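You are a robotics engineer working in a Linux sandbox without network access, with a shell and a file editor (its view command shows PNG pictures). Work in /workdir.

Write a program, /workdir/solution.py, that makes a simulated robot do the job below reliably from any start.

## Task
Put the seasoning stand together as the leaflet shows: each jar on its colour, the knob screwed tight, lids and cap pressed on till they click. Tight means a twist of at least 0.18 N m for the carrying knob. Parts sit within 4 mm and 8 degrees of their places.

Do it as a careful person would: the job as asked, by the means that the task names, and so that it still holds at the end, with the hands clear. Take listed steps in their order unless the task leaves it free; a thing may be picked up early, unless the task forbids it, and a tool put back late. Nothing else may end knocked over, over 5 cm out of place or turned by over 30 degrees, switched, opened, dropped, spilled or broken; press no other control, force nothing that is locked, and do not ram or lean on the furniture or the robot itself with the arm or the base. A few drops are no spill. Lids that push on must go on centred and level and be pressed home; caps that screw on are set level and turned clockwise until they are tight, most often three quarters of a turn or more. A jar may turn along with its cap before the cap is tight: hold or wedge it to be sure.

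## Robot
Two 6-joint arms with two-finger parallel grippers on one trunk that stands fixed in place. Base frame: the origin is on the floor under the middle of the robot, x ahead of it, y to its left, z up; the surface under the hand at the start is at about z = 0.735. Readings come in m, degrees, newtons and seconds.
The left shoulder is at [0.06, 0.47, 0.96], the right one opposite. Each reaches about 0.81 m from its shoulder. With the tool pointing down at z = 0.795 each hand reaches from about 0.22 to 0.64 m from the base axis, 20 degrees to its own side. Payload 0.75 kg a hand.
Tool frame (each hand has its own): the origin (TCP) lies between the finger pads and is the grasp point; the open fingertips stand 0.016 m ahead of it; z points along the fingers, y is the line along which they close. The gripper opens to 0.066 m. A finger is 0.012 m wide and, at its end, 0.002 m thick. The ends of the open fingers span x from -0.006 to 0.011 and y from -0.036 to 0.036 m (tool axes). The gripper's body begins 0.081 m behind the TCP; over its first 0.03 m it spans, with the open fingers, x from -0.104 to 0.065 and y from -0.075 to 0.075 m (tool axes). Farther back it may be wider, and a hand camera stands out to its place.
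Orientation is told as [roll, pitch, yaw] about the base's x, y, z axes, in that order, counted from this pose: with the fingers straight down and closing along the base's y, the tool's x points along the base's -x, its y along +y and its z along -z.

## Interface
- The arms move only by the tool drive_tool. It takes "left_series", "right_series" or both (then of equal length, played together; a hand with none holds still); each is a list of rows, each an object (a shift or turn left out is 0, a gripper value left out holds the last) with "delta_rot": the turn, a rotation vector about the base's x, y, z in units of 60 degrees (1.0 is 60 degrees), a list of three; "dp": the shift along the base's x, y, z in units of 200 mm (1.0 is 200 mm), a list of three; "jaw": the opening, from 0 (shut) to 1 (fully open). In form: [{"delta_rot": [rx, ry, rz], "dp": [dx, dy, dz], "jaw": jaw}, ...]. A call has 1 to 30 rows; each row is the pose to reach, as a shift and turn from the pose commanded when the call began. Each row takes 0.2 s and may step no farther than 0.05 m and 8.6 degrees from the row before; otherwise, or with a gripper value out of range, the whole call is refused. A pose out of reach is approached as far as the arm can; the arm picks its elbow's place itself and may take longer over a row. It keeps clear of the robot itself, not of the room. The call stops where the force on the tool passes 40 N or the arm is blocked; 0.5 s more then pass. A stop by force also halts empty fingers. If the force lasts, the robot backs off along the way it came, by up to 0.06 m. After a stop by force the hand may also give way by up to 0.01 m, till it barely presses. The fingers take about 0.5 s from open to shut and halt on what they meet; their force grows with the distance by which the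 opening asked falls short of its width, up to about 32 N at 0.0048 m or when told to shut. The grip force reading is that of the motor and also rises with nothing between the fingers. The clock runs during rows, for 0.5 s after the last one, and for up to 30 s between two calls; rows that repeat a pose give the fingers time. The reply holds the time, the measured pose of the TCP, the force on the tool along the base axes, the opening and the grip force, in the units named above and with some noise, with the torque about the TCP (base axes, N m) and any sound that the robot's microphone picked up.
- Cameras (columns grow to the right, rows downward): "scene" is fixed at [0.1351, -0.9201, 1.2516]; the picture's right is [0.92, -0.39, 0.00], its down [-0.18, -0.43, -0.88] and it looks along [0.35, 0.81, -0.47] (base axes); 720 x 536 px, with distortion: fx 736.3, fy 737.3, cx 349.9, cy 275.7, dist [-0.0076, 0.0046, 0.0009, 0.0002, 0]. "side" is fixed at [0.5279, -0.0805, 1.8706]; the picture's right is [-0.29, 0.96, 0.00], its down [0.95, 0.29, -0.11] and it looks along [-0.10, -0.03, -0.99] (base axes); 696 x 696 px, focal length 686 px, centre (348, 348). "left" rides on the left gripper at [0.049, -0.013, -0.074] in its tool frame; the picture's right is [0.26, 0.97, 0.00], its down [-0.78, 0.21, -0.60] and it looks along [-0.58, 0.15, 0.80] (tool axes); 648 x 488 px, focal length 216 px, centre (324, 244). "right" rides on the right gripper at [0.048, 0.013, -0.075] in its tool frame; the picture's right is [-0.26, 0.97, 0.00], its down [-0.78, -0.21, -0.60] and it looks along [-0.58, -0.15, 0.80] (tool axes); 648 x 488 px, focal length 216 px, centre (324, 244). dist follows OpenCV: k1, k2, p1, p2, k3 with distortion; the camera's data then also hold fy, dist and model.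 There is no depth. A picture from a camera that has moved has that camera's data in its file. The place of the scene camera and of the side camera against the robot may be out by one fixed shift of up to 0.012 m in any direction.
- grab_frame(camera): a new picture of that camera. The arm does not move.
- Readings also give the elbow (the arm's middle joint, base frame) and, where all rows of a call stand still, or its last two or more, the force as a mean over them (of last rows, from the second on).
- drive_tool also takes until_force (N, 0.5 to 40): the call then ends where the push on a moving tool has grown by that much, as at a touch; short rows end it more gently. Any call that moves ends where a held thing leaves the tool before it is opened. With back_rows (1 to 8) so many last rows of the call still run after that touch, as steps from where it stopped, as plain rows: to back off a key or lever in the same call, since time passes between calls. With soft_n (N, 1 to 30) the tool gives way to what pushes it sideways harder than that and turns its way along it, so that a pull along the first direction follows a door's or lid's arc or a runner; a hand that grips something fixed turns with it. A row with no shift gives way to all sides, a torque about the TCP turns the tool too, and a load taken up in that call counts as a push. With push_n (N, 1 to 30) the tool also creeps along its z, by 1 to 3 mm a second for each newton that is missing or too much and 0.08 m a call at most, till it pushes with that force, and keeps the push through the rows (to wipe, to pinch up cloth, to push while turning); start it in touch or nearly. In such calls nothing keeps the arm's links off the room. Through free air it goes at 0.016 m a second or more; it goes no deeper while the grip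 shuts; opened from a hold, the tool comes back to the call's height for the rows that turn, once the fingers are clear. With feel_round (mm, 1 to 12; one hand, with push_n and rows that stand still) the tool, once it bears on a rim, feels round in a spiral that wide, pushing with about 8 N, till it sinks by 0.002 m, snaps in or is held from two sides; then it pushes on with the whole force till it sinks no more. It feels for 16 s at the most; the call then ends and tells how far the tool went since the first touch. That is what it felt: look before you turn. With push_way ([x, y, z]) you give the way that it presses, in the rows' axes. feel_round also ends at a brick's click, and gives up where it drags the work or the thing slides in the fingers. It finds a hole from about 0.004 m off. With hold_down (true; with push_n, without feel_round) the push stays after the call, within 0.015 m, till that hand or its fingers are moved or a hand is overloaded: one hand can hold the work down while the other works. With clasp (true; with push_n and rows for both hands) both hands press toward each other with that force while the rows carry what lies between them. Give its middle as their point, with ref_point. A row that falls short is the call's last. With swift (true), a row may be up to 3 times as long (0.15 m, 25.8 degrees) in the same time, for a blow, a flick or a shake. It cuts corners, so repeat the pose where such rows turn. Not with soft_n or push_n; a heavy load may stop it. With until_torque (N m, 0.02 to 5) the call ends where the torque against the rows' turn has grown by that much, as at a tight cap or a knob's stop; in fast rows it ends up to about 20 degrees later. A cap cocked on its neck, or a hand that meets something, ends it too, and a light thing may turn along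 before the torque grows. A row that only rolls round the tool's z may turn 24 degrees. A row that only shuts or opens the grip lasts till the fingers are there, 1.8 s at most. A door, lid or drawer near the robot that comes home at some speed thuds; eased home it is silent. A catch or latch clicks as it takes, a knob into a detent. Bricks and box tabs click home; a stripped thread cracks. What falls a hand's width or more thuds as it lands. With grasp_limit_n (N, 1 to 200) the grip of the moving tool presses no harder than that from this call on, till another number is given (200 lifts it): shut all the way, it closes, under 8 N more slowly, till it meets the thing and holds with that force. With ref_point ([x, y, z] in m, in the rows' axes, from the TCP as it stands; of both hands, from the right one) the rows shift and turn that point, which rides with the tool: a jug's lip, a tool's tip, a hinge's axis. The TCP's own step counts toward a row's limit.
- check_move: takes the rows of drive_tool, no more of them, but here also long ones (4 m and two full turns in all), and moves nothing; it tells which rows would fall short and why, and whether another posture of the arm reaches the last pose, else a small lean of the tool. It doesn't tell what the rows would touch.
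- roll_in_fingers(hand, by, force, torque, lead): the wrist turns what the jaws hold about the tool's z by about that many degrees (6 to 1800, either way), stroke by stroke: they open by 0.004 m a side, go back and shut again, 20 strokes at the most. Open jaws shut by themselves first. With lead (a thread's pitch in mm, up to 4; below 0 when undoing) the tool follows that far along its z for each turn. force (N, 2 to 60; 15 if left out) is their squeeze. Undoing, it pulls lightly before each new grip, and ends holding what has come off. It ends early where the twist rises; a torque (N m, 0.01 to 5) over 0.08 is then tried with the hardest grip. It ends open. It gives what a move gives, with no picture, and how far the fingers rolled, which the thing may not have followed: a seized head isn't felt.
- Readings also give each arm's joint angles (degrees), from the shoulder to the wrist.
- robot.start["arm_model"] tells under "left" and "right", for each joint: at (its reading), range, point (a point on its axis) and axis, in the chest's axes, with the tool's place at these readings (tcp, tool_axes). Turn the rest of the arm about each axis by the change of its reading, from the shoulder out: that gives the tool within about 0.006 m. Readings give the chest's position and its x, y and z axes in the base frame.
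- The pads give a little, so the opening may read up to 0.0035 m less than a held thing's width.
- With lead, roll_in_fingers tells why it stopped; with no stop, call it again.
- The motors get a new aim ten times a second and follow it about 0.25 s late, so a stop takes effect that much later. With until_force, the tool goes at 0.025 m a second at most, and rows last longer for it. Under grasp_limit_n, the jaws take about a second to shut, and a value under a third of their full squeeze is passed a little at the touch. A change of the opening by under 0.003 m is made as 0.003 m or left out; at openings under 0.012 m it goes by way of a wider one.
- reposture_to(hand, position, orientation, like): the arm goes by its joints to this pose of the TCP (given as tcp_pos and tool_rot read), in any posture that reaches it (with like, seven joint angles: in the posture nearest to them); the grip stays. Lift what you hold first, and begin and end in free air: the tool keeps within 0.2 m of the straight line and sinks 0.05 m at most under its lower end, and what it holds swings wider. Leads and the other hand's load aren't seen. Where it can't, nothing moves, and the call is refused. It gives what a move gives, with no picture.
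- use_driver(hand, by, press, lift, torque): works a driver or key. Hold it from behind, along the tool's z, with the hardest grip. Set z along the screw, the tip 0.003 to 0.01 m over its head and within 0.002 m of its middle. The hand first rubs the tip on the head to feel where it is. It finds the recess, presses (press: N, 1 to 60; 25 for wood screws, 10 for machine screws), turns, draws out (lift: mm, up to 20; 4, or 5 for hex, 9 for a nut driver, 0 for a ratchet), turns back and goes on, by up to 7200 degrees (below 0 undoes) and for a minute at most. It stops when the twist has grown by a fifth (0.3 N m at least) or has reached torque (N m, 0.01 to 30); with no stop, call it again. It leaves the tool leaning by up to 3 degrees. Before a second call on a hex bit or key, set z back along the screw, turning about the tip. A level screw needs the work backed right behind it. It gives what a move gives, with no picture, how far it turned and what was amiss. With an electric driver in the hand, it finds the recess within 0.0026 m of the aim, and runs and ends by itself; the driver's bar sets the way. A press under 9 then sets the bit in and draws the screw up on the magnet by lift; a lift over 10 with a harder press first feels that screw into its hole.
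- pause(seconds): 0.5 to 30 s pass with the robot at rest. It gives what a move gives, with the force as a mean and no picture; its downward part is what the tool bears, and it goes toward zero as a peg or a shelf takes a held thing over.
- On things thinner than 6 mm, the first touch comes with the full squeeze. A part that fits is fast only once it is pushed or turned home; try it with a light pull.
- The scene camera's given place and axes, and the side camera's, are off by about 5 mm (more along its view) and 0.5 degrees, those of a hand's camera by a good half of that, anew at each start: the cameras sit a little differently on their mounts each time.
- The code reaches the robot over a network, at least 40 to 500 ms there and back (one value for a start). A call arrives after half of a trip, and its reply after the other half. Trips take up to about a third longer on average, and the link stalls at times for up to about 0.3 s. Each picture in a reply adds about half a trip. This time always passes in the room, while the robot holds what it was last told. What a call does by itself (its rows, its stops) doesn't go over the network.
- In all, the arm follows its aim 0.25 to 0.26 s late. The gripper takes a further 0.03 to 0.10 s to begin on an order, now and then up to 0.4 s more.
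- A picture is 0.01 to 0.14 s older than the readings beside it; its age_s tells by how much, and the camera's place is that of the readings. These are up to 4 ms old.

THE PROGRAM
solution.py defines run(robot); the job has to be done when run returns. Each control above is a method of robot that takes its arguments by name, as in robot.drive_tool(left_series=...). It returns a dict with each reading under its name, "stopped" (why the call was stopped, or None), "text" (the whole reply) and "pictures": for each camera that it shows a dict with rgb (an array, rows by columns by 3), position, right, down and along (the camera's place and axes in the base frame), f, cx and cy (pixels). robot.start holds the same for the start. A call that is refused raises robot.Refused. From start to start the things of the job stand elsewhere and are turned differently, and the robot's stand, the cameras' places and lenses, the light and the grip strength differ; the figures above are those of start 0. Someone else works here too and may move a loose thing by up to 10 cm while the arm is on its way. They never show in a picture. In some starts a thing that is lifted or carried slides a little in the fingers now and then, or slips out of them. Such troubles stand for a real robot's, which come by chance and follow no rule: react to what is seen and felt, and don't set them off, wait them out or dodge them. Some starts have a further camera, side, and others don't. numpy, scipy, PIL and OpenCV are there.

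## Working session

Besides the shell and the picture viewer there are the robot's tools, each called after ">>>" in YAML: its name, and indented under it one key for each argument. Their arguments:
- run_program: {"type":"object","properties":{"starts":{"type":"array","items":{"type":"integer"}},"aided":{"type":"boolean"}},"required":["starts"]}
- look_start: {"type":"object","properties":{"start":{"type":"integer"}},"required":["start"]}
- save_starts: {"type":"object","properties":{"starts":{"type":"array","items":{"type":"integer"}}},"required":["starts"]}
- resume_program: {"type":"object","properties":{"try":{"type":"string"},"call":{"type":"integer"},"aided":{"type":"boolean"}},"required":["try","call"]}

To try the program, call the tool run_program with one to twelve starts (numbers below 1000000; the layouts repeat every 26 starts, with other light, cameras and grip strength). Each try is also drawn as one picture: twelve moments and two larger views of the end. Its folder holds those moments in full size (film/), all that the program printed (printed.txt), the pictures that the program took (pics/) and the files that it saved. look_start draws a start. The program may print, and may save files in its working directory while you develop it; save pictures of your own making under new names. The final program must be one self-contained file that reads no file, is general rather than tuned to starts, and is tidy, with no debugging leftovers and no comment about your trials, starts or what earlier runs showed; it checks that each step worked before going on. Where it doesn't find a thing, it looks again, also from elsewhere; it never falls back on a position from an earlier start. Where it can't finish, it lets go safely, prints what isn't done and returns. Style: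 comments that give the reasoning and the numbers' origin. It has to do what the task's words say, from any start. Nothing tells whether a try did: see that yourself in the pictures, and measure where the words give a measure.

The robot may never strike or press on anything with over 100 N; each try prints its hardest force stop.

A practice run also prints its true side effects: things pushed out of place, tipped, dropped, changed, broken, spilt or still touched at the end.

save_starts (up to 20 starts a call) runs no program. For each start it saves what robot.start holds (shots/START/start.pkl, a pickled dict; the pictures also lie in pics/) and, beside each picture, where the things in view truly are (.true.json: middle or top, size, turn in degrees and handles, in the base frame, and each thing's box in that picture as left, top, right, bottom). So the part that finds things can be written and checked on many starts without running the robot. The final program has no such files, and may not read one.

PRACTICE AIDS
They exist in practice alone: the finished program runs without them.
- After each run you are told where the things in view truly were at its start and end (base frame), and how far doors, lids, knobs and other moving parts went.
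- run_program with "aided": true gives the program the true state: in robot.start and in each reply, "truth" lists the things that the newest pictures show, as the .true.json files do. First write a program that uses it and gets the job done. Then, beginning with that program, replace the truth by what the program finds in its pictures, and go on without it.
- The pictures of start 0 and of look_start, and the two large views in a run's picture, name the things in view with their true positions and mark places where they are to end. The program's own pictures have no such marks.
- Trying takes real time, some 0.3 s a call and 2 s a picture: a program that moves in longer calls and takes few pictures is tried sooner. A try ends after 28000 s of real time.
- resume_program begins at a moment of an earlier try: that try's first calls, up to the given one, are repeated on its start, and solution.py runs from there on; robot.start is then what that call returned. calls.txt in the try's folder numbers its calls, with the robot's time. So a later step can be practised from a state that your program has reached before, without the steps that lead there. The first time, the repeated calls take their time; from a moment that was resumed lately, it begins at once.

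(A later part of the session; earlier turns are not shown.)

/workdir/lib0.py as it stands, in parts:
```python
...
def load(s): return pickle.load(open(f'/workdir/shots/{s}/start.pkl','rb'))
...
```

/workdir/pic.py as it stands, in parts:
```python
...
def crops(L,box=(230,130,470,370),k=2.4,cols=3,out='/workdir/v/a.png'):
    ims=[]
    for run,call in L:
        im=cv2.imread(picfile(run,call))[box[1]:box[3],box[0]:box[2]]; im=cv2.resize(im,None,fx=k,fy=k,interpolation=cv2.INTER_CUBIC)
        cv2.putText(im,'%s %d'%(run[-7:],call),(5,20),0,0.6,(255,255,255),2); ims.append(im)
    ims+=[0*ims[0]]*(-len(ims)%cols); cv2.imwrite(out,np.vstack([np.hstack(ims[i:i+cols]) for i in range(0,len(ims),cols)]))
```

```bash
cd /workdir && cat src/k_job.py zdev.py zlog.py; cat ev.sh lg.sh; cat dev.py t7.py q6.py
```

```text
# ---------------------------------------------------------------- the job

def leaflet(world):
    """The steps in the leaflet's order: which parts would do, and where one of them goes.

    The hands lean in from the robot's side, so within a step the far places are filled first.
    """
    def named(name):
        return [thing for thing in world.things if thing.name.startswith(name)]

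    def on_stud(height, play, fall):
        return Spot(world.base, shift(0, 0, height * MM), (Mouth(world.base, (0, 0, STUD_TOP), play),), fall * MM)

    def on_top(name, height, rim, play):
        return Spot(*named(name), shift(0, 0, height * MM), (Mouth(*named(name), (0, 0, rim), play),), 1 * MM)

    jars = ("peanut", "pickle", "chilli", "sugar")
    return [(named("spacer"), on_stud(BASE_TOP, 0.5, 2)), (named("plate"), on_stud(PLATE_FOOT, 0.5, 0)),
            (named("knob"), on_stud(60, 0.5, 0)),  # the thread takes at this height
            *[(named(jar), stand_hole(world, WELLS[jar], (1.5, 0.7))) for jar in jars],
            *[(named("lid"), on_top(jar, 62, 70, 1.5)) for jar in jars],
            *[(named("spoon"), stand_hole(world, SPOON_HOLES[k], (1.6, 0.7))) for k in (2, 0, 3, 1)],
            (named("pot"), stand_hole(world, POT_HOLE, (1.8, 1.0))), (named("cap"), on_top("pot", 62.5, 70.5, 0.6))]


def fetch_early(world, steps):
    """Think the job through. Gives a part that the growing stand would put out of reach, and a place for it."""
    def ease(thing):
        spot = Spot(thing, inverse(thing.pose) @ squared(thing.kind, thing.pose))
        return min(best_hold(world, thing, arm, grip, spot)[0] for arm in world.arms for grip in GRIPS[thing.kind][::2])

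    places = {thing: thing.place for thing in world.things}
    now = {thing: ease(thing) for thing in world.known() if thing.kind in (LID, POT, CAP, KNOB, JAR)}
    free, left = {thing: parking_spots(world, thing) for thing in now}, world.known()
    try:
        for parts, goal in steps:
            costs = {thing: ease(thing) if thing in now else 0 for thing in parts if thing in left}
            if not costs or goal.on.place is None:
                continue
            thing = min(costs, key=costs.get)
            if thing in now and costs[thing] > now[thing] + 1.5 and now[thing] < NO_WAY:
                options = []
                for spot in free[thing]:
                    if spot.pose[2, 2] > 0.5:
                        thing.place = spot.pose
                        options.append((plan_move(world, thing, goal).cost, spot))
                return thing, min(options, key=lambda option: option[0], default=(0, None))[1]
            thing.place = goal.seat
            left.remove(thing)
        return None, None
    finally:
        for thing, place in places.items():
            thing.place = place


def empty_hands(world):
    """Put down what a hand still holds, on a free place if it can be reached, and take both hands clear."""
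    for arm in world.arms:
        thing = arm.held
        if thing and arm.width > arm.held_width / 2:
            glide(arm, shift(0, 0, np.clip(MAT_TOP + 85 * MM - thing.pose[2, 3], 0, 60 * MM)) @ arm.true_pose(), touching=True)
            spots = free_holes(world, thing) if thing.kind is SPOON else parking_spots(world, thing)
            if thing is world.plate:
                spots = [Spot(world.bench, shift(*np.array(RAILS) * MM))]
            min((Carry(world, thing, spot) for spot in spots), key=lambda carry: carry.cost).set_down()
        elif thing:
            thing.holder, thing.place, arm.held = None, thing.pose, None
            arm.drive.weigh(0)
            arm.grip(arm.held_opening)
            back_off(arm)


def recover(world, trouble, goal):
    print(f"{trouble}; trying again")
    lost = set(trouble.lost)
    for _ in range(3):
        try:
            empty_hands(world)
            for thing in sorted(lost, key=world.things.index):
                if thing is world.base:
                    world.jostle(10 * MM)
                    look_round(world, STATIONS[:2])
                else:
                    find_again(world, thing, [goal] if goal else [])
                lost.remove(thing)
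            return
        except Missed as more:
            print(f"{more}; trying again")
            lost |= set(more.lost)


def bring(world, parts, goal):
    """Get one of the parts to a spot, whatever goes wrong on the way. Gives the part, or None."""
    barred = []
    for _ in range(10):
        move = None
        try:
            for thing in parts:
                if thing.place is not None and goal.holds(thing):
                    return thing
            moves = {thing: plan_move(world, thing, goal, barred) for thing in parts if thing.place is not None}
            thing = min(moves, key=lambda thing: moves[thing].cost, default=None)
            if not thing or moves[thing].cost >= NO_WAY:
                return None
            move = moves[thing]
            take(world, thing, move)
            Carry(world, thing, move.to).set_down()
            if move.to is goal and not goal.mouths:
                return thing
        except Missed as trouble:
            barred += [(move.arm, id(move.grip))] if move and not trouble.lost else []
            recover(world, trouble, goal)
    return None


def tighten(world, knob):
    for _ in range(4):
        try:
            screw(world, knob)
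        except Missed as trouble:
            recover(world, trouble, None)
        if knob.fast:
            return


def assemble(world, steps, done):
    for _ in range(4):
        thing, spot = fetch_early(world, steps) if not done else (None, None)
        if not spot or not bring(world, [thing], spot):
            break
    for parts, goal in steps[len(done):]:
        thing = bring(world, [part for part in parts if part not in done], goal)
        if thing and thing.kind is KNOB:
            tighten(world, thing)
        done.append(thing)
        if not thing or thing.kind in (KNOB, LID, CAP) and not thing.fast:
            print(f"Not done: the {parts[0].name}")
            if parts[0].kind in (SPACER, PLATE):
                return


def main(robot):
    world = World(robot)
    survey(world)
    assemble(world, leaflet(world), [])
    for arm in world.arms:
        rest(world, arm)


# ================= development harness =================
import pickle,time,os,traceback
np.set_printoptions(linewidth=200,suppress=True,precision=1)
SC=np.r_[[MM]*3,[DEG]*3]
class Rec:
    def __init__(s,robot): s.r=robot; s.start=robot.start; s.Refused=robot.Refused; s.n=0; s.log=[]; s.truth=robot.start.get('truth'); s.t0=time.time()
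    def __getattr__(s,k):
        if k.startswith('__'): raise AttributeError(k)
        def call(**kw):
            out=getattr(s.r,k)(**kw); s.n+=1
            if out.get('truth'): s.truth=out['truth']
            s.log.append((s.n,k,kw,{a:b for a,b in out.items() if a not in('pictures','text')}))
            if s.n>3500: raise KeyboardInterrupt
            if out.get('stopped'): log('   STOP',out['stopped'][:110])
            for l in out.get('text','').split('\n'):
                if k!='grab_frame' and not any(l.startswith(p) for p in ('t:','left_','right_','chest','left joints','right joints','stopped','stops so far')) and l.strip(): log('   >',l[:200])
            return out
        return call
def overlay(W,view,things,k=1.5):
    im=cv2.resize(view.rgb[...,::-1],None,fx=k,fy=k,interpolation=cv2.INTER_CUBIC)
    for t,col in zip(things,[(255,255,0),(255,0,255),(0,255,255),(0,0,255),(0,255,0)]*9):
        P,T=visible_edges(view,t.seen(),W.covers(view,t),spacing=5)
        for u in (view.project(P)+0.5)*k-0.5: cv2.circle(im,(int(u[0]*16),int(u[1]*16)),13,col,-1,cv2.LINE_AA,4)
    return im
def snap(W,view,tag=''):
    im=overlay(W,view,list(view.fits)); cv2.putText(im,'%d %s '%(W.robot.n,tag)+' '.join('%s %.2f'%(t.name,f.share) for t,f in view.fits.items()),(5,22),0,0.7,(255,255,255),2)
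    cv2.imwrite('s%04d.jpg'%W.robot.n,im[:560],[1,88])
class _P(pickle.Pickler):
    def persistent_id(s,o):
        if isinstance(o,Rec): return 'robot'
        if isinstance(o,Kind): return next(k for k,v in KINDS.items() if v is o)
        if isinstance(o,type) and o.__name__ in ('World','Arm','Drive','Thing','Mouth','Spot'): return 'class '+o.__name__
class _U(pickle.Unpickler):
    def persistent_load(s,p): return s.robot if p=='robot' else globals()[p[6:]] if p.startswith('class ') else KINDS[p]
def save(W,name,extra=None):
    with open(name+'.state','wb') as f: _P(f).dump((W.robot.n,W,extra))
KINDS=dict(bench=BENCH,base=BASE,plate=PLATE,spacer=SPACER,knob=KNOB,sugar=JAR,chilli=JAR,pickle=JAR,peanut=JAR,lid=LID,pot=POT,cap=CAP,spoon=SPOON)
def restore(robot,path):
    u=_U(open(path,'rb')); u.robot=robot; n,W,extra=u.load()
    if robot: robot.n=n
    return W,extra
def named(W,n): return next(t for t in W.things if t.name==n)
def tell(W,n):
    for t in W.robot.truth:
        if n in t['name']: print('    truth',t['name'],np.array(t['centre'])/MM,'tilt',t['tilt'],'yaw',t['yaw'])
_look=World.look
def _look2(W,a,*th):
    v=_look(W,a,*th); snap(W,v); return v
World.look=_look2
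def inhand(t):
    p=t.place; return 'foot %s axis %s'%(p[:3,3]/MM,np.arcsin(p[:3,2])/DEG)
def rel(W,t):
    p=inverse(W.base.pose if t is not W.base else W.bench.pose)@t.pose; return '%s foot %s tilt %s'%(t.name,p[:3,3]/MM,np.arcsin(p[:2,2])/DEG)+(' yaw %.1f'%(np.arctan2(p[1,0],p[0,0])/DEG) if t.kind in (PLATE,SPOON,BASE) else '')
def desc(t,m):
    if m.arm is None: return 'NONE'
    T=t.pose@m.tool; q=m.arm.joints_for(T); gp=apply(m.grip.pose,GRIP_POINT)
    return '%s(z%.1f): %s at%s pitch %d q%s op %d cost %.1f to %s z%.1f'%(t.name,t.pose[2,2],m.arm.side,(gp/MM).round(),round(np.arcsin(-m.grip.pose[2,0])/DEG),(q/DEG).round(),m.opening/MM,m.cost,(m.to.pose[:3,3]/MM).round(),m.to.pose[2,2])
_F=[None]
def log(*a):
    if _F[0] is None: _F[0]=open('log.txt','w')
    print(_R[0].n,*a,file=_F[0],flush=True)
_R=[None]; STAT=[]
def wrap_fn(owner,name,before=None,after=None):
    f=owner[name] if isinstance(owner,dict) else getattr(owner,name)
    def g(*a,**k):
        if before: before(*a,**k)
        r=f(*a,**k)
        if after: after(r,*a,**k)
        return r
    if isinstance(owner,dict): owner[name]=g
    else: setattr(owner,name,g)
G=globals()
def truth_of(W,t):
    T=[x for x in (W.robot.truth or []) if t.name.split()[0] in x['name'] and ('lid' in x['name'])==(t.kind is LID)]
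    if not T: return ''
    x=min(T,key=lambda x:np.linalg.norm(x['centre']-t.middle)); return ' TRUE d%s tilt %s yaw %s'%(((x['centre']-t.middle)/MM).round(),x['tilt'],x['yaw'])
wrap_fn(G,'take',lambda W,t,m:log('TAKE',desc(t,m)),lambda r,W,t,m:log('  held',inhand(t),m.arm.width))
wrap_fn(G,'locate',None,lambda r,W,t,*a:log('LOCATE',t.name,r,*([(t.middle/MM).round(),'axis',t.pose[:3,2].round(2).tolist(),truth_of(W,t)] if r else [])))
wrap_fn(Search,'best',None,lambda r,S,*a:log('  best',S.thing.name,'%.2f'%r[0]))
wrap_fn(G,'fetch_early',None,lambda r,W,s:log('EARLY',r[0] and r[0].name,r[1] and r[1].pose[:3,3]/MM))
wrap_fn(G,'recover',lambda W,tr,g:log('RECOVER',tr,[t.name for t in tr.lost]))
wrap_fn(Carry,'__init__',None,None)
wrap_fn(Carry,'approach',lambda c:log('  carry cost %.1f q'%c.cost,(c.arm.joints_for(c.tool(c.spot.pose[:3,3]))/DEG).round(),'op',round(c.opening/MM)))
def _off(c,m): return (c.thing.pose[:3,3]-m.place)/MM
_M=[None]
wrap_fn(Carry,'enter',lambda c,m:_M.__setitem__(0,m),lambda r,c,m:log('  in',m.on.name,_off(c,m),inhand(c.thing)))
wrap_fn(Carry,'hover',None,lambda r,c,m,a:log('    hover',_off(c,m),'tilt',np.arcsin(c.thing.pose[:2,2])/DEG))
wrap_fn(Carry,'move',None,lambda r,c,*a,**k:log('      sunk',_off(c,_M[0]),'F',c.arm.force.round()))
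wrap_fn(Carry,'press',None,lambda r,c:log('  press',r,_off(c,_M[0]),'F',c.arm.force.round()))
wrap_fn(Carry,'let_go',None,lambda r,c:log('  DONE',rel(c.world,c.thing),'|',rel(c.world,c.world.base),truth_of(c.world,c.thing)))
wrap_fn(Wrench,'stroke',None,lambda r,w:log('   stroke',r,'went %d'%((w.high-w.angle())/DEG),rel(w.world,w.knob),'|',rel(w.world,w.world.plate)[-8:],'|',rel(w.world,w.world.base)))
wrap_fn(World,'look',None,lambda v,W,a,*th:log('        look',' '.join('%s %d/%d'%(t.name,f.share*100,f.count) for t,f in v.fits.items())))
_DONE=[]
wrap_fn(G,'bring',lambda W,p,g:(save(W,'b%04d'%W.robot.n,[t and t.name for t in _DONE]),log('BRING',p[0].name)),None)
RESUME=None
def run(robot):
    R=_R[0]=Rec(robot); W=None
    try:
        if RESUME:
            W,names=restore(R,RESUME); _DONE.extend(n and named(W,n) for n in names)
            for a in W.arms: a.read(robot.start)
        else:
            W=World(R); survey(W)
        assemble(W,leaflet(W),_DONE)
        for a in W.arms: rest(W,a)
    except BaseException: log(traceback.format_exc()); print(traceback.format_exc()[-400:])
    pickle.dump(R.log,open('log.pkl','wb')); print('done',sum(map(bool,_DONE)),'calls',R.n,'real',round(time.time()-R.t0),'cpu',round(time.process_time()))
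#!/bin/bash
# ev.sh RUN [to] : compact events
awk -v b=${2:-9999} -v a=${3:-0} '$1<=b && $1>=a' /workdir/runs/$1/log.txt | grep -E "^[0-9]+ (TAKE|RECOVER|EARLY [a-z]|  DONE|   STOP|   >|  press|LOCATE .* False|Trace)" | grep -v "heard: snap" | sed -E 's/ +/ /g; s/\. / /g; s/\.\]/]/g; s/\[ /[/g; s/ tilt \[0 0\]//; s/stopped in row //; s/\(the readings.*//; s/; the commanded.*//; s/ op [0-9]+//; s/ at\[0 0 / @/; s/\| base foot/|B/; s/approached as far as the arm can//; s/TRUE d/T/; s/ yaw -?[0-9]+\.0$//' | cut -c1-${W:-135}
#!/bin/bash
# lg.sh RUN [from to] [all]
f=/workdir/runs/$1/log.txt
if [ -z "$2" ]; then grep -E "^[0-9]+ (TAKE|RECOVER|EARLY|  DONE|   STOP|   >|  press)" $f | cut -c1-${W:-170}
else awk -v a=$2 -v b=$3 '$1>=a && $1<=b' $f | cut -c1-${W:-170}; fi
import pickle,sys,glob
for f in sorted(glob.glob('/workdir/src/[a-y]_*.py')): exec(compile(open(f).read(),f,'exec'))
np.set_printoptions(linewidth=200,suppress=True,precision=2)
from fl import *
import time
def build(r):
    W,V,T=loadwv(r); cnt={}
    for t in W.things: t.fast=False; t.alarms=0
    for a in W.arms: a.errors*=0
    for k,at in enumerate(COLLARS):
        s=W.add('spoon %d'%k,SPOON); sp=collar(W,at); W.put(s,sp.seat,spread(MM,DEG)); s.mouths=sp.mouths
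    for n,c,tilt,yaw in T:
        if n in('spoon','plate'): continue
        cnt[n]=cnt.get(n,0)+1; th=W.add(n+' %d'%cnt[n],KINDS[n])
        if tilt>5: p=Search(W,V,th).best(grid(-0.02,0.02,-0.02,0.02,4*MM)+c)[1]
        else: p=shift(c[0],c[1],ground(W,c[None],th)[0])
        W.put(th,p,spread(MM,DEG))
    th=W.add('cap',CAP); W.put(th,Search(W,V,th).best(whole_table(W))[1],spread(MM,DEG))
    return W
def fake(W,parts,goal):
    for _ in range(4):
        moves={t:plan_move(W,t,goal) for t in parts}; t=min(moves,key=lambda t:moves[t].cost); m=moves[t]
        if m.arm is None: print('   NONE',t.name); t.place=goal.seat; return t
        if m.cost>4 or m.to is not goal: print('  ',desc(t,m))
        t.place=m.to.seat; t.mouths=m.to.mouths
        if m.to is goal: return t
if __name__=='__main__':
  for r in sys.argv[1:]:
    W=build(r); steps=leaflet(W); t0=time.time(); print(r,int(r[-2:])%26)
    for _ in range(4):
        t,sp=fetch_early(W,steps)
        if not sp: break
        print('  early',t.name,(t.pose[:2,3]/MM).round(),(sp.pose[:2,3]/MM).round(),'%.0fs'%(time.time()-t0)); fake(W,[t],sp)
    done=[]
    for parts,goal in steps: done.append(fake(W,[p for p in parts if p not in done],goal))
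    print('  %.0fs'%(time.time()-t0),flush=True)
from fl import *
import t7
def built(dx,dy):
    W,V,T=loadwv('016_start0')
    for a in W.arms: a.errors*=0
    W.bench.place=shift(0.4822+dx,-0.0556+dy,MAT_TOP); W.base.place=W.bench.place.copy(); W.plate.place=W.base.place@shift(0,0,PLATE_FOOT*MM)
    def add(n,k,p): t=W.add(n,k); t.place=W.base.place@p; return t
    add('knob',KNOB,shift(0,0,PLATE_TOP*MM))
    for n,at in WELLS.items(): add(n,JAR,shift(*np.r_[at,10]*MM)); add('lid '+n,LID,shift(*np.r_[at,72]*MM))
    sp=[add('spoon %d'%k,SPOON,shift(*np.r_[at,0]*MM)) for k,at in enumerate(COLLARS)]
    return W,sp
def limit(W,t,tool,w):
    st=np.stack([stand_off(tool,s) for s in (0,.25,.5,1)]); B=hand_balls(w+9*MM); P=apply(st,B[:,:3])
    return min(((distance_to(o.kind,o.pose,P.reshape(-1,3)).reshape(4,-1)-B[:,3]).min().round(4)/MM,o.name) for o in W.known() if o is not t)
if __name__=='__main__':
  for dx,dy in ((0,0),(0,0.05),(0,0.1),(0,-0.05),(0.05,-0.05)):
    W,sp=built(dx,dy); print('==',dx,dy)
    for at in SPOON_HOLES+[POT_HOLE]:
        spot=stand_hole(W,at,(1.6,0.7)); spot.fall=0; line=str(at)
        for arm in W.arms:
            G=GRIPS[SPOON]; tools=spot.pose@np.array([g.pose for g in G]); c=posture_costs(arm,tools,spot.lift); ok=np.flatnonzero(c<20)
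            if not len(ok): line+=' | %s -'%arm.side; continue
            more,_=crowding(W,sp[0],tools[ok],12*MM,spot); tot=c[ok]+more; k=ok[tot.argmin()]; z=G[k].pose[:3,2]
            line+=' | %s n%d best %.1f+%.1f tilt %d brg %d %s'%(arm.side,(tot<8).sum(),c[k],more[tot.argmin()],np.arccos(-z[2])/DEG,np.arctan2(z[1],z[0])/DEG,'%.0f %s'%limit(W,sp[0],tools[k],12*MM))
        print(line)
```

```bash
cd /workdir && ls runs | tail -30 && ls runs/016_start0 | grep -v -E "jpg|state" && grep -E "stroke" runs/016_start0/log.txt | cut -c1-170 && grep -E "stroke" runs/016_start7/log.txt | cut -c1-170
```

```text
010_start9
011_start1
011_start25
011_start9
012_start1
013_start1
014_start0
014_start1
014_start20
015_start54
015_start56
015_start58
015_start59
015_start62
015_start65
015_start66
015_start67
015_start68
015_start69
015_start70
015_start75
016_start0
016_start1
016_start13
016_start14
016_start2
016_start3
016_start6
016_start7
017_start0
calls.txt
film
film.png
log.pkl
log.txt
pics
printed.txt
solution.py
wv.pkl
180    stroke False went 120 knob foot [ 0.1 -0.5 59.7] tilt [0.4 0.3] | yaw -0.1 | base foot [-1.5  2.1  0. ] tilt [0. 0.] yaw 0.8
185    stroke False went 119 knob foot [ 0.2 -0.4 59.4] tilt [0.4 0.2] | yaw -0.1 | base foot [-2.1  1.9  0. ] tilt [0. 0.] yaw 1.1
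190    stroke False went 119 knob foot [ 0.2 -0.3 58.9] tilt [0.4 0. ] | yaw -0.1 | base foot [-2.2  2.   0. ] tilt [0. 0.] yaw 1.1
195    stroke False went 119 knob foot [ 0.2 -0.3 58.5] tilt [0.3 0. ] | yaw -0.1 | base foot [-2.9  2.   0. ] tilt [0. 0.] yaw 1.4
200    stroke False went 120 knob foot [ 0.2 -0.2 58.2] tilt [ 0.3 -0.1] | yaw -0.1 | base foot [-3.1  2.4  0. ] tilt [0. 0.] yaw 1.3
205    stroke False went 120 knob foot [ 0.2 -0.2 57.7] tilt [ 0.3 -0.1] | yaw -0.0 | base foot [-4.2  2.   0. ] tilt [0. 0.] yaw 1.8
210    stroke False went 119 knob foot [ 0.3 -0.2 57.4] tilt [ 0.2 -0.1] |  yaw 0.0 | base foot [-4.6  1.9  0. ] tilt [0. 0.] yaw 1.9
215    stroke False went 119 knob foot [ 0.4 -0.2 57.1] tilt [ 0.2 -0.1] | yaw -0.1 | base foot [-5.4  1.5  0. ] tilt [0. 0.] yaw 2.1
220    stroke False went 119 knob foot [ 0.5 -0.3 56.5] tilt [ 0.3 -0.1] | yaw -0.0 | base foot [-6.   1.4  0. ] tilt [0. 0.] yaw 2.4
225    stroke False went 120 knob foot [ 0.4 -0.2 56.2] tilt [ 0.3 -0.1] | yaw -0.0 | base foot [-6.6  1.2  0. ] tilt [0. 0.] yaw 2.6
231    stroke False went 119 knob foot [ 0.4 -0.2 55.8] tilt [ 0.4 -0.2] | yaw -0.0 | base foot [-6.3  1.7  0. ] tilt [0. 0.] yaw 2.5
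237    stroke False went 119 knob foot [ 0.5 -0.2 55.4] tilt [ 0.4 -0.2] |  yaw 0.1 | base foot [-5.   3.1  0. ] tilt [0. 0.] yaw 2.0
243    stroke False went 119 knob foot [ 0.6 -0.3 54.9] tilt [ 0.5 -0.1] |  yaw 0.2 | base foot [-4.5  3.8  0. ] tilt [0. 0.] yaw 1.9
249    stroke False went 119 knob foot [ 0.5 -0.2 54.7] tilt [ 0.4 -0.2] |  yaw 0.2 | base foot [-4.3  4.4  0. ] tilt [0. 0.] yaw 1.8
255    stroke False went 120 knob foot [ 0.4 -0.2 54.5] tilt [ 0.4 -0.2] |  yaw 0.1 | base foot [-3.9  5.4  0. ] tilt [0. 0.] yaw 1.7
261    stroke False went 119 knob foot [ 0.3 -0.1 54.2] tilt [ 0.4 -0.2] |  yaw 0.1 | base foot [-3.2  6.2  0. ] tilt [0. 0.] yaw 1.6
267    stroke False went 119 knob foot [ 0.5 -0.2 53.6] tilt [ 0.6 -0.2] |  yaw 0.1 | base foot [-2.3  7.2  0. ] tilt [0. 0.] yaw 1.4
273    stroke False went 119 knob foot [ 0.4 -0.2 53.4] tilt [ 0.5 -0.2] | yaw -0.5 | base foot [-1.6  8.5  0. ] tilt [0. 0.] yaw 1.1
278    stroke True went 1 knob foot [ 0.2 -0.3 53.7] tilt [ 0.4 -0. ] | yaw -0.5 | base foot [-0.6  7.5  0. ] tilt [0. 0.] yaw 1.4
283    stroke True went 1 knob foot [ 0.1 -0.5 53.9] tilt [0.3 0.2] | yaw -0.5 | base foot [-1.8  6.5  0. ] tilt [0. 0.] yaw 2.8
139    stroke False went 149 knob foot [ 0.3  0.1 59.5] tilt [-0.  -0.1] | yaw -0.1 | base foot [-2.   1.3  0. ] tilt [0. 0.] yaw -0.6
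147    stroke False went 149 knob foot [ 0.1  0.1 59.3] tilt [ 0.  -0.1] | yaw -0.1 | base foot [-2.5  1.4  0. ] tilt [0. 0.] yaw -1.4
155    stroke False went 149 knob foot [ 0.1  0.1 59. ] tilt [ 0.1 -0.1] | yaw -0.1 | base foot [-1.3  0.6  0. ] tilt [0. 0.] yaw -1.1
161    stroke False went 149 knob foot [ 0.  -0.  58.7] tilt [ 0.1 -0. ] | yaw -0.1 | base foot [-1.1  0.5  0. ] tilt [0. 0.] yaw -1.1
166    stroke False went 149 knob foot [-0.  -0.1 58.3] tilt [0.1 0.1] | yaw -0.1 | base foot [-1.1  0.5  0. ] tilt [0. 0.] yaw -1.2
171    stroke False went 149 knob foot [-0.  -0.  58.1] tilt [0.1 0.1] | yaw -0.2 | base foot [0.  1.7 0. ] tilt [0. 0.] yaw -1.8
176    stroke False went 149 knob foot [-0.1 -0.1 57.6] tilt [0.1 0.1] | yaw -0.2 | base foot [-3.9 -0.4  0. ] tilt [0. 0.] yaw -0.0
182    stroke False went 149 knob foot [-0.1 -0.1 57.2] tilt [0.1 0.1] | yaw -0.3 | base foot [-3.7 -0.8  0. ] tilt [0. 0.] yaw -0.0
188    stroke False went 150 knob foot [-0.1 -0.2 56.7] tilt [0.1 0.1] | yaw -0.2 | base foot [-3.8 -0.8  0. ] tilt [0. 0.] yaw 0.0
193    stroke False went 149 knob foot [-0.1 -0.2 56.3] tilt [0.1 0.2] | yaw -0.3 | base foot [-4.3 -0.5  0. ] tilt [0. 0.] yaw -0.1
199    stroke False went 149 knob foot [-0.1 -0.1 55.9] tilt [0.1 0.1] | yaw -0.3 | base foot [-3.5 -1.   0. ] tilt [0. 0.] yaw -0.1
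206    stroke False went 150 knob foot [-0.1 -0.1 55.5] tilt [0.1 0.1] | yaw -0.3 | base foot [-3.1 -1.4  0. ] tilt [0. 0.] yaw -0.1
215    stroke False went 149 knob foot [-0.1 -0.1 55.1] tilt [0.1 0. ] | yaw -0.3 | base foot [-2.4 -1.9  0. ] tilt [0. 0.] yaw -0.1
221    stroke False went 149 knob foot [-0.1  0.  54.7] tilt [ 0.1 -0. ] | yaw -0.3 | base foot [-2.6 -1.7  0. ] tilt [0. 0.] yaw 0.1
227    stroke False went 150 knob foot [-0.1 -0.  54.3] tilt [ 0.1 -0. ] | yaw -0.8 | base foot [-2.6 -1.6  0. ] tilt [0. 0.] yaw 0.1
232    stroke True went 14 knob foot [-0.   0.2 54.3] tilt [ 0.1 -0. ] | yaw -1.0 | base foot [-2.3 -2.9  0. ] tilt [0. 0.] yaw 0.2
237    stroke True went 0 knob foot [ 0.   0.4 54.3] tilt [ 0.  -0.1] | yaw -1.0 | base foot [-3.  -2.8  0. ] tilt [0. 0.] yaw 0.4
```

```bash
cd /workdir && for r in runs/016_start*; do echo $r $(grep -c stroke $r/log.txt) $(grep stroke $r/log.txt | head -1 | sed 's/.*| base/base/') ' -> ' $(grep stroke $r/log.txt | tail -1 | sed 's/.*stroke//') ; done; cat fl.py
```

```text
runs/016_start0 20 base foot [-1.5 2.1 0. ] tilt [0. 0.] yaw 0.8  ->  True went 1 knob foot [ 0.1 -0.5 53.9] tilt [0.3 0.2] | yaw -0.5 | base foot [-1.8 6.5 0. ] tilt [0. 0.] yaw 2.8
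runs/016_start1 18 base foot [ 1.2 -4.5 0. ] tilt [0. 0.] yaw 2.2  ->  True went 1 knob foot [ 0.2 -0.1 54.1] tilt [-0.1 -0.1] | yaw -0.3 | base foot [ 9.9 12.4 0. ] tilt [0. 0.] yaw 1.3
runs/016_start13 23 base foot [-1.9 -0.5 0. ] tilt [0. 0.] yaw 0.3  ->  True went 2 knob foot [ 0.1 -0.5 54.2] tilt [0.1 0.3] | yaw -0.7 | base foot [18.5 10.4 0. ] tilt [0. 0.] yaw -12.7
runs/016_start14 0  -> 
runs/016_start2 22 base foot [-0.2 0.8 0. ] tilt [0. 0.] yaw -0.1  ->  True went 1 knob foot [-0.2 -0.3 54.1] tilt [0.1 0.2] | yaw -0.6 | base foot [15. 1. 0.] tilt [0. 0.] yaw -8.5
runs/016_start3 20 base foot [-4.5 1.2 0. ] tilt [0. 0.] yaw 1.3  ->  True went 1 knob foot [-0. -0.3 54. ] tilt [0.2 0. ] | yaw -1.4 | base foot [-3.9 3.3 0. ] tilt [0. 0.] yaw 4.3
runs/016_start6 18 base foot [-0.5 0.9 0. ] tilt [0. 0.] yaw 0.1  ->  True went 6 knob foot [ 0.2 -0.1 53.9] tilt [0.1 0.1] | yaw -1.3 | base foot [9.4 9.9 0. ] tilt [0. 0.] yaw -25.5
runs/016_start7 17 base foot [-2. 1.3 0. ] tilt [0. 0.] yaw -0.6  ->  True went 0 knob foot [ 0. 0.4 54.3] tilt [ 0. -0.1] | yaw -1.0 | base foot [-3. -2.8 0. ] tilt [0. 0.] yaw 0.4
from rp import *
def loadwv(run):
    W,V=pickle.load(open(f'/workdir/runs/{run}/wv.pkl','rb')); s=int(run.split('start')[1])
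    for t,k in zip(W.things,(BENCH,BASE,PLATE)): t.kind=k
    T=lib0.truth(s%26); pl=next(t for t in T if 'plate' in t['name'])['centre']; M=W.bench.pose@shift(-pl[0]+0.1129,-pl[1]+0.2847,-MAT_TOP); out=[]
    for t in T:
        n=next(k for k in KINDS if k in t['name'] and k!='base'); out.append((n,apply(M,t['centre']),t['tilt'],t['yaw']))
    return W,V,out
RUNS=sorted(os.path.basename(os.path.dirname(f)) for f in glob.glob('/workdir/runs/*/wv.pkl'))
```

```bash
cd /workdir && for s in 6 13; do grep -E "stroke" runs/016_start$s/log.txt | sed -E 's/ +/ /g; s/tilt \[[^]]*\]//g' | cut -c1-130 | tail -13; echo; done; cat raw.py; ls runs/016_start0/../; ls runs/016_start0/film
```

```text
204 stroke False went 130 knob foot [ 0.1 0.1 57.7]  | yaw -0.6 | base foot [ 1.1 -0.3 0. ]  yaw -13.9
209 stroke False went 130 knob foot [ 0.1 0.1 57.3]  | yaw -0.6 | base foot [ 1.8 -0.6 0. ]  yaw -14.9
216 stroke False went 129 knob foot [ 0.2 0.1 57. ]  | yaw -0.7 | base foot [-0.5 -2. 0. ]  yaw -21.0
222 stroke False went 130 knob foot [ 0.2 0.1 56.4]  | yaw -0.9 | base foot [-0.1 -2. 0. ]  yaw -20.8
231 stroke False went 129 knob foot [ 0.2 0.2 56.2]  | yaw -0.9 | base foot [ 1.5 -0.4 0. ]  yaw -21.0
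240 stroke False went 130 knob foot [ 0.2 0.2 55.8]  | yaw -0.9 | base foot [2.1 0.2 0. ]  yaw -21.1
247 stroke False went 129 knob foot [ 0.2 0.2 55.4]  | yaw -0.9 | base foot [3. 1.8 0. ]  yaw -21.4
256 stroke False went 130 knob foot [ 0.1 0.2 55.2]  | yaw -1.0 | base foot [5.7 3. 0. ]  yaw -23.5
262 stroke False went 129 knob foot [ 0.2 0.2 54.6]  | yaw -0.9 | base foot [7.2 5.4 0. ]  yaw -24.0
268 stroke False went 129 knob foot [ 0.2 0.2 54.3]  | yaw -0.9 | base foot [7.9 6.5 0. ]  yaw -24.3
274 stroke False went 130 knob foot [ 0.2 0.2 53.9]  | yaw -0.9 | base foot [9. 8.3 0. ]  yaw -25.0
280 stroke True went 123 knob foot [ 0.2 0.2 53.6]  | yaw -1.2 | base foot [10.1 9.9 0. ]  yaw -25.5
286 stroke True went 6 knob foot [ 0.2 -0.1 53.9]  | yaw -1.3 | base foot [9.4 9.9 0. ]  yaw -25.5

292 stroke False went 110 knob foot [-0. 0.2 57.3]  | yaw 0.1 | base foot [0.7 2.9 0. ]  yaw -1.0
297 stroke False went 110 knob foot [-0.1 0.2 57.1]  | yaw 0.1 | base foot [1.9 4. 0. ]  yaw -1.1
302 stroke False went 109 knob foot [-0.1 0.2 56.7]  | yaw 0.1 | base foot [2. 4.1 0. ]  yaw -1.0
307 stroke False went 110 knob foot [-0. 0.2 56.3]  | yaw 0.1 | base foot [1.8 4.1 0. ]  yaw -0.8
313 stroke False went 109 knob foot [-0. 0.1 55.9]  | yaw 0.1 | base foot [2.7 4.8 0. ]  yaw -1.0
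320 stroke False went 109 knob foot [-0. 0.2 55.6]  | yaw 0.1 | base foot [4.1 5.3 0. ]  yaw -0.9
327 stroke False went 110 knob foot [ 0. 0.1 55.1]  | yaw 0.1 | base foot [7. 6.4 0. ]  yaw -1.2
334 stroke False went 110 knob foot [ 0.1 0.1 54.7]  | yaw 0.0 | base foot [7.8 7. 0. ]  yaw -1.3
341 stroke False went 110 knob foot [ 0.1 0.1 54.3]  | yaw 0.0 | base foot [10.5 8. 0. ]  yaw -1.7
349 stroke True went 78 knob foot [ 0.1 0.1 54.2]  | yaw -0.4 | base foot [13.9 8.7 0. ]  yaw -3.7
356 stroke False went 109 knob foot [ 0.2 0.1 53.8]  | yaw -0.7 | base foot [19.8 11. 0. ]  yaw -14.1
363 stroke True went 0 knob foot [ 0.1 -0.2 54. ]  | yaw -0.7 | base foot [18.9 10. 0. ]  yaw -12.9
367 stroke True went 2 knob foot [ 0.1 -0.5 54.2]  | yaw -0.7 | base foot [18.5 10.4 0. ]  yaw -12.7

import pickle,sys,glob,numpy as np
np.set_printoptions(linewidth=220,suppress=True,precision=1)
d=sorted(glob.glob('/workdir/runs/'+sys.argv[1]))[-1]
L=pickle.load(open(d+'/log.pkl','rb')); a,b=int(sys.argv[2]),int(sys.argv[3])
for n,k,kw,o in L:
    if a<=n<=b and k=='drive_tool':
        s='left' if 'left_series' in kw else 'right'; r=kw[s+'_series']
        print(n,s[0],len(r),'dp',np.array(r[-1]['dp'])*200,'dr',np.array(r[-1]['delta_rot'])*60,'j%d'%(r[-1]['jaw']*66),'| tcp',np.array(o[s+'_tcp_pos'])*1000,'q',np.array(o[s+'_joint angles'])[[0,1,3,4,5,6]],'F',np.array(o[s+'_wrist_force']).round(),'w%.1f'%(o[s+'_gripper_width']*1000),(o['stopped'] or '')[:30], o.get('heard') or '')
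004_start0
005_start0
005_start20
005_start8
006_start0
007_start8
008_start1
008_start8
009_start1
009_start20
009_start8
010_start1
010_start25
010_start9
011_start1
011_start25
011_start9
012_start1
013_start1
014_start0
014_start1
014_start20
015_start54
015_start56
015_start58
015_start59
015_start62
015_start65
015_start66
015_start67
015_start68
015_start69
015_start70
015_start75
016_start0
016_start1
016_start13
016_start14
016_start2
016_start3
016_start6
016_start7
017_start0
00_0s.png
01_38s.png
02_140s.png
03_251s.png
04_355s.png
05_510s.png
06_704s.png
07_968s.png
08_1262s.png
09_1551s.png
10_1811s.png
11_2034s.png
```

```bash
cd /workdir && cat pic.py; for r in runs/015_start* runs/016_start* runs/014*; do echo $r $(grep -E "TAKE spoon" $r/log.txt | awk '{print $1}' | tr '\n' ' '); done; cat shots/0/pics/*scene.true.json | python -c "
import json,sys
for t in json.load(sys.stdin) if 1 else 0:
    print(t)
" 2>/dev/null | grep -i spoon | head -3; ls shots/0/pics
```

```text
import glob,json,cv2,numpy as np,re,sys
def picfile(run,call):
    fs=sorted([f for f in glob.glob('/workdir/runs/%s/pics/*.png'%run) if '/000_' not in f],key=lambda f:int(f.split('/')[-1].split('_')[0]))
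    ns=[int(l.split()[0]) for l in open('/workdir/runs/%s/calls.txt'%run) if 'grab_frame' in l]
    return next(f for f,n in zip(fs,ns) if n>=call)
def crops(L,box=(230,130,470,370),k=2.4,cols=3,out='/workdir/v/a.png'):
    ims=[]
    for run,call in L:
        im=cv2.imread(picfile(run,call))[box[1]:box[3],box[0]:box[2]]; im=cv2.resize(im,None,fx=k,fy=k,interpolation=cv2.INTER_CUBIC)
        cv2.putText(im,'%s %d'%(run[-7:],call),(5,20),0,0.6,(255,255,255),2); ims.append(im)
    ims+=[0*ims[0]]*(-len(ims)%cols); cv2.imwrite(out,np.vstack([np.hstack(ims[i:i+cols]) for i in range(0,len(ims),cols)]))
runs/015_start54
runs/015_start56
runs/015_start58
runs/015_start59
runs/015_start62
runs/015_start65
runs/015_start66
runs/015_start67
runs/015_start68
runs/015_start69
runs/015_start70
runs/015_start75
runs/016_start0 1082 1166 1198 1244 1275 1332 1372
runs/016_start1 900 956 976 996 1016 1036 1056 1076 1096 1116 1136 1156 1176 1196 1216 1236 1256 1276 1296 1316 1336
runs/016_start13 656 677 700 725 745 765 785 805 825 845 865 885 905 925 945 965 985 1005 1025 1045 1065
runs/016_start14 1067 1096 1116 1136 1156 1216 1236 1333
runs/016_start2 1048 1102
runs/016_start3 1123 1136 1149 1226 1288 1372 1392 1411 1422
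runs/016_start6
runs/016_start7 552 603 630 691
runs/014_start0
runs/014_start1
runs/014_start20
000_left.json
000_left.png
000_left.true.json
000_right.json
000_right.png
000_right.true.json
000_scene.json
000_scene.png
000_scene.true.json
000_side.json
000_side.png
000_side.true.jsongrep: runs/015_start54/log.txt: No such file or directory
grep: runs/015_start56/log.txt: No such file or directory
grep: runs/015_start58/log.txt: No such file or directory
grep: runs/015_start59/log.txt: No such file or directory
grep: runs/015_start62/log.txt: No such file or directory
grep: runs/015_start65/log.txt: No such file or directory
grep: runs/015_start66/log.txt: No such file or directory
grep: runs/015_start67/log.txt: No such file or directory
grep: runs/015_start68/log.txt: No such file or directory
grep: runs/015_start69/log.txt: No such file or directory
grep: runs/015_start70/log.txt: No such file or directory
grep: runs/015_start75/log.txt: No such file or directory
grep: runs/014_start0/log.txt: No such file or directory
grep: runs/014_start1/log.txt: No such file or directory
grep: runs/014_start20/log.txt: No such file or directory
```

```bash
cd /workdir && ./ev.sh 016_start7 720 540; python -c "
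from pic import *
crops([('016_start7',c) for c in (555,559,566,606,612,634)],box=(150,20,500,330),k=1.5,cols=3)"; grep -i -A12 spoon shots/0/pics/000_scene.true.json | tr -d ' \n' | cut -c1-500
```

```text
540 DONE lid 2 foot [36.1 55.6 69.4] tilt [4 2.3] |B [-2.6 -2 0 ] yaw 0.4 T[-2 4 3] tilt 0
540 TAKE lid 3(z1.0): right @19] pitch 42 q[38 59 59 15 19 -18] cost 5.4 to [515 82 817] z1.0
543 RECOVER the lid 3 isn't seen where it was ['lid 3']
552 TAKE spoon 4(z1.0): left @61] pitch 18 q[17 23 111 -26 50 106] cost 3.5 to [515 32 758] z1.0
603 DONE spoon 4 foot [35 -108.6 10.1] tilt [-0.6 -0.5] yaw -0.4 |B [-2.2 -0.9 0 ] yaw 0.6 T[4 -0 -0] tilt 1
603 TAKE spoon 1(z1.0): left @61] pitch 9 q[-14 22 110 -13 45 66] cost 2.4 to [443 34 758] z1.0
630 DONE spoon 1 foot [-35.2 -108.4 9.5] tilt [-0.4 0.7] yaw 0.1 |B [-2.9 -1.5 0 ] yaw 0.7 T[4 6 -1] tilt 0
630 TAKE spoon 2(z1.0): left @61] pitch 0 q[-10 22 109 -2 50 64] cost 2.1 to [511 245 758] z1.0
691 DONE spoon 2 foot [33.9 106.5 10.6] tilt [0.3 -0.5] yaw -1.2 |B [-2.9 -0.1 0 ] yaw 0.8 T[3 5 -2] tilt 0
691 TAKE spoon 3(z1.0): left @61] pitch 0 q[-1 22 110 -3 49 73] cost 2.1 to [441 246 758] z1.0
{"time_s":0.0,"things":[{"name":"bamboospacer","centre":[0.375,-0.25,0.745],"size":[0.022,0.022,0.03],"yaw":-82.0,"tilt":90,"foot_top_z":[0.731,0.76],"box":[297,358,328,383]},{"name":"bambooguardplate","centre":[0.595,0.229,0.763],"size":[0.25,0.14,0.005],"yaw":-90.0,"tilt":0,"foot_top_z":[0.761,0.766],"box":[275,164,399,225]},{"name":"chillijar","centre":[0.419,-0.31,0.78],"size":[0.05,0.05,0.07],"yaw":-52.0,"tilt":0,"foot_top_z":[0.745,0.815],"box":[345,327,391,402]},{"name":"sugarjar","centre
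```

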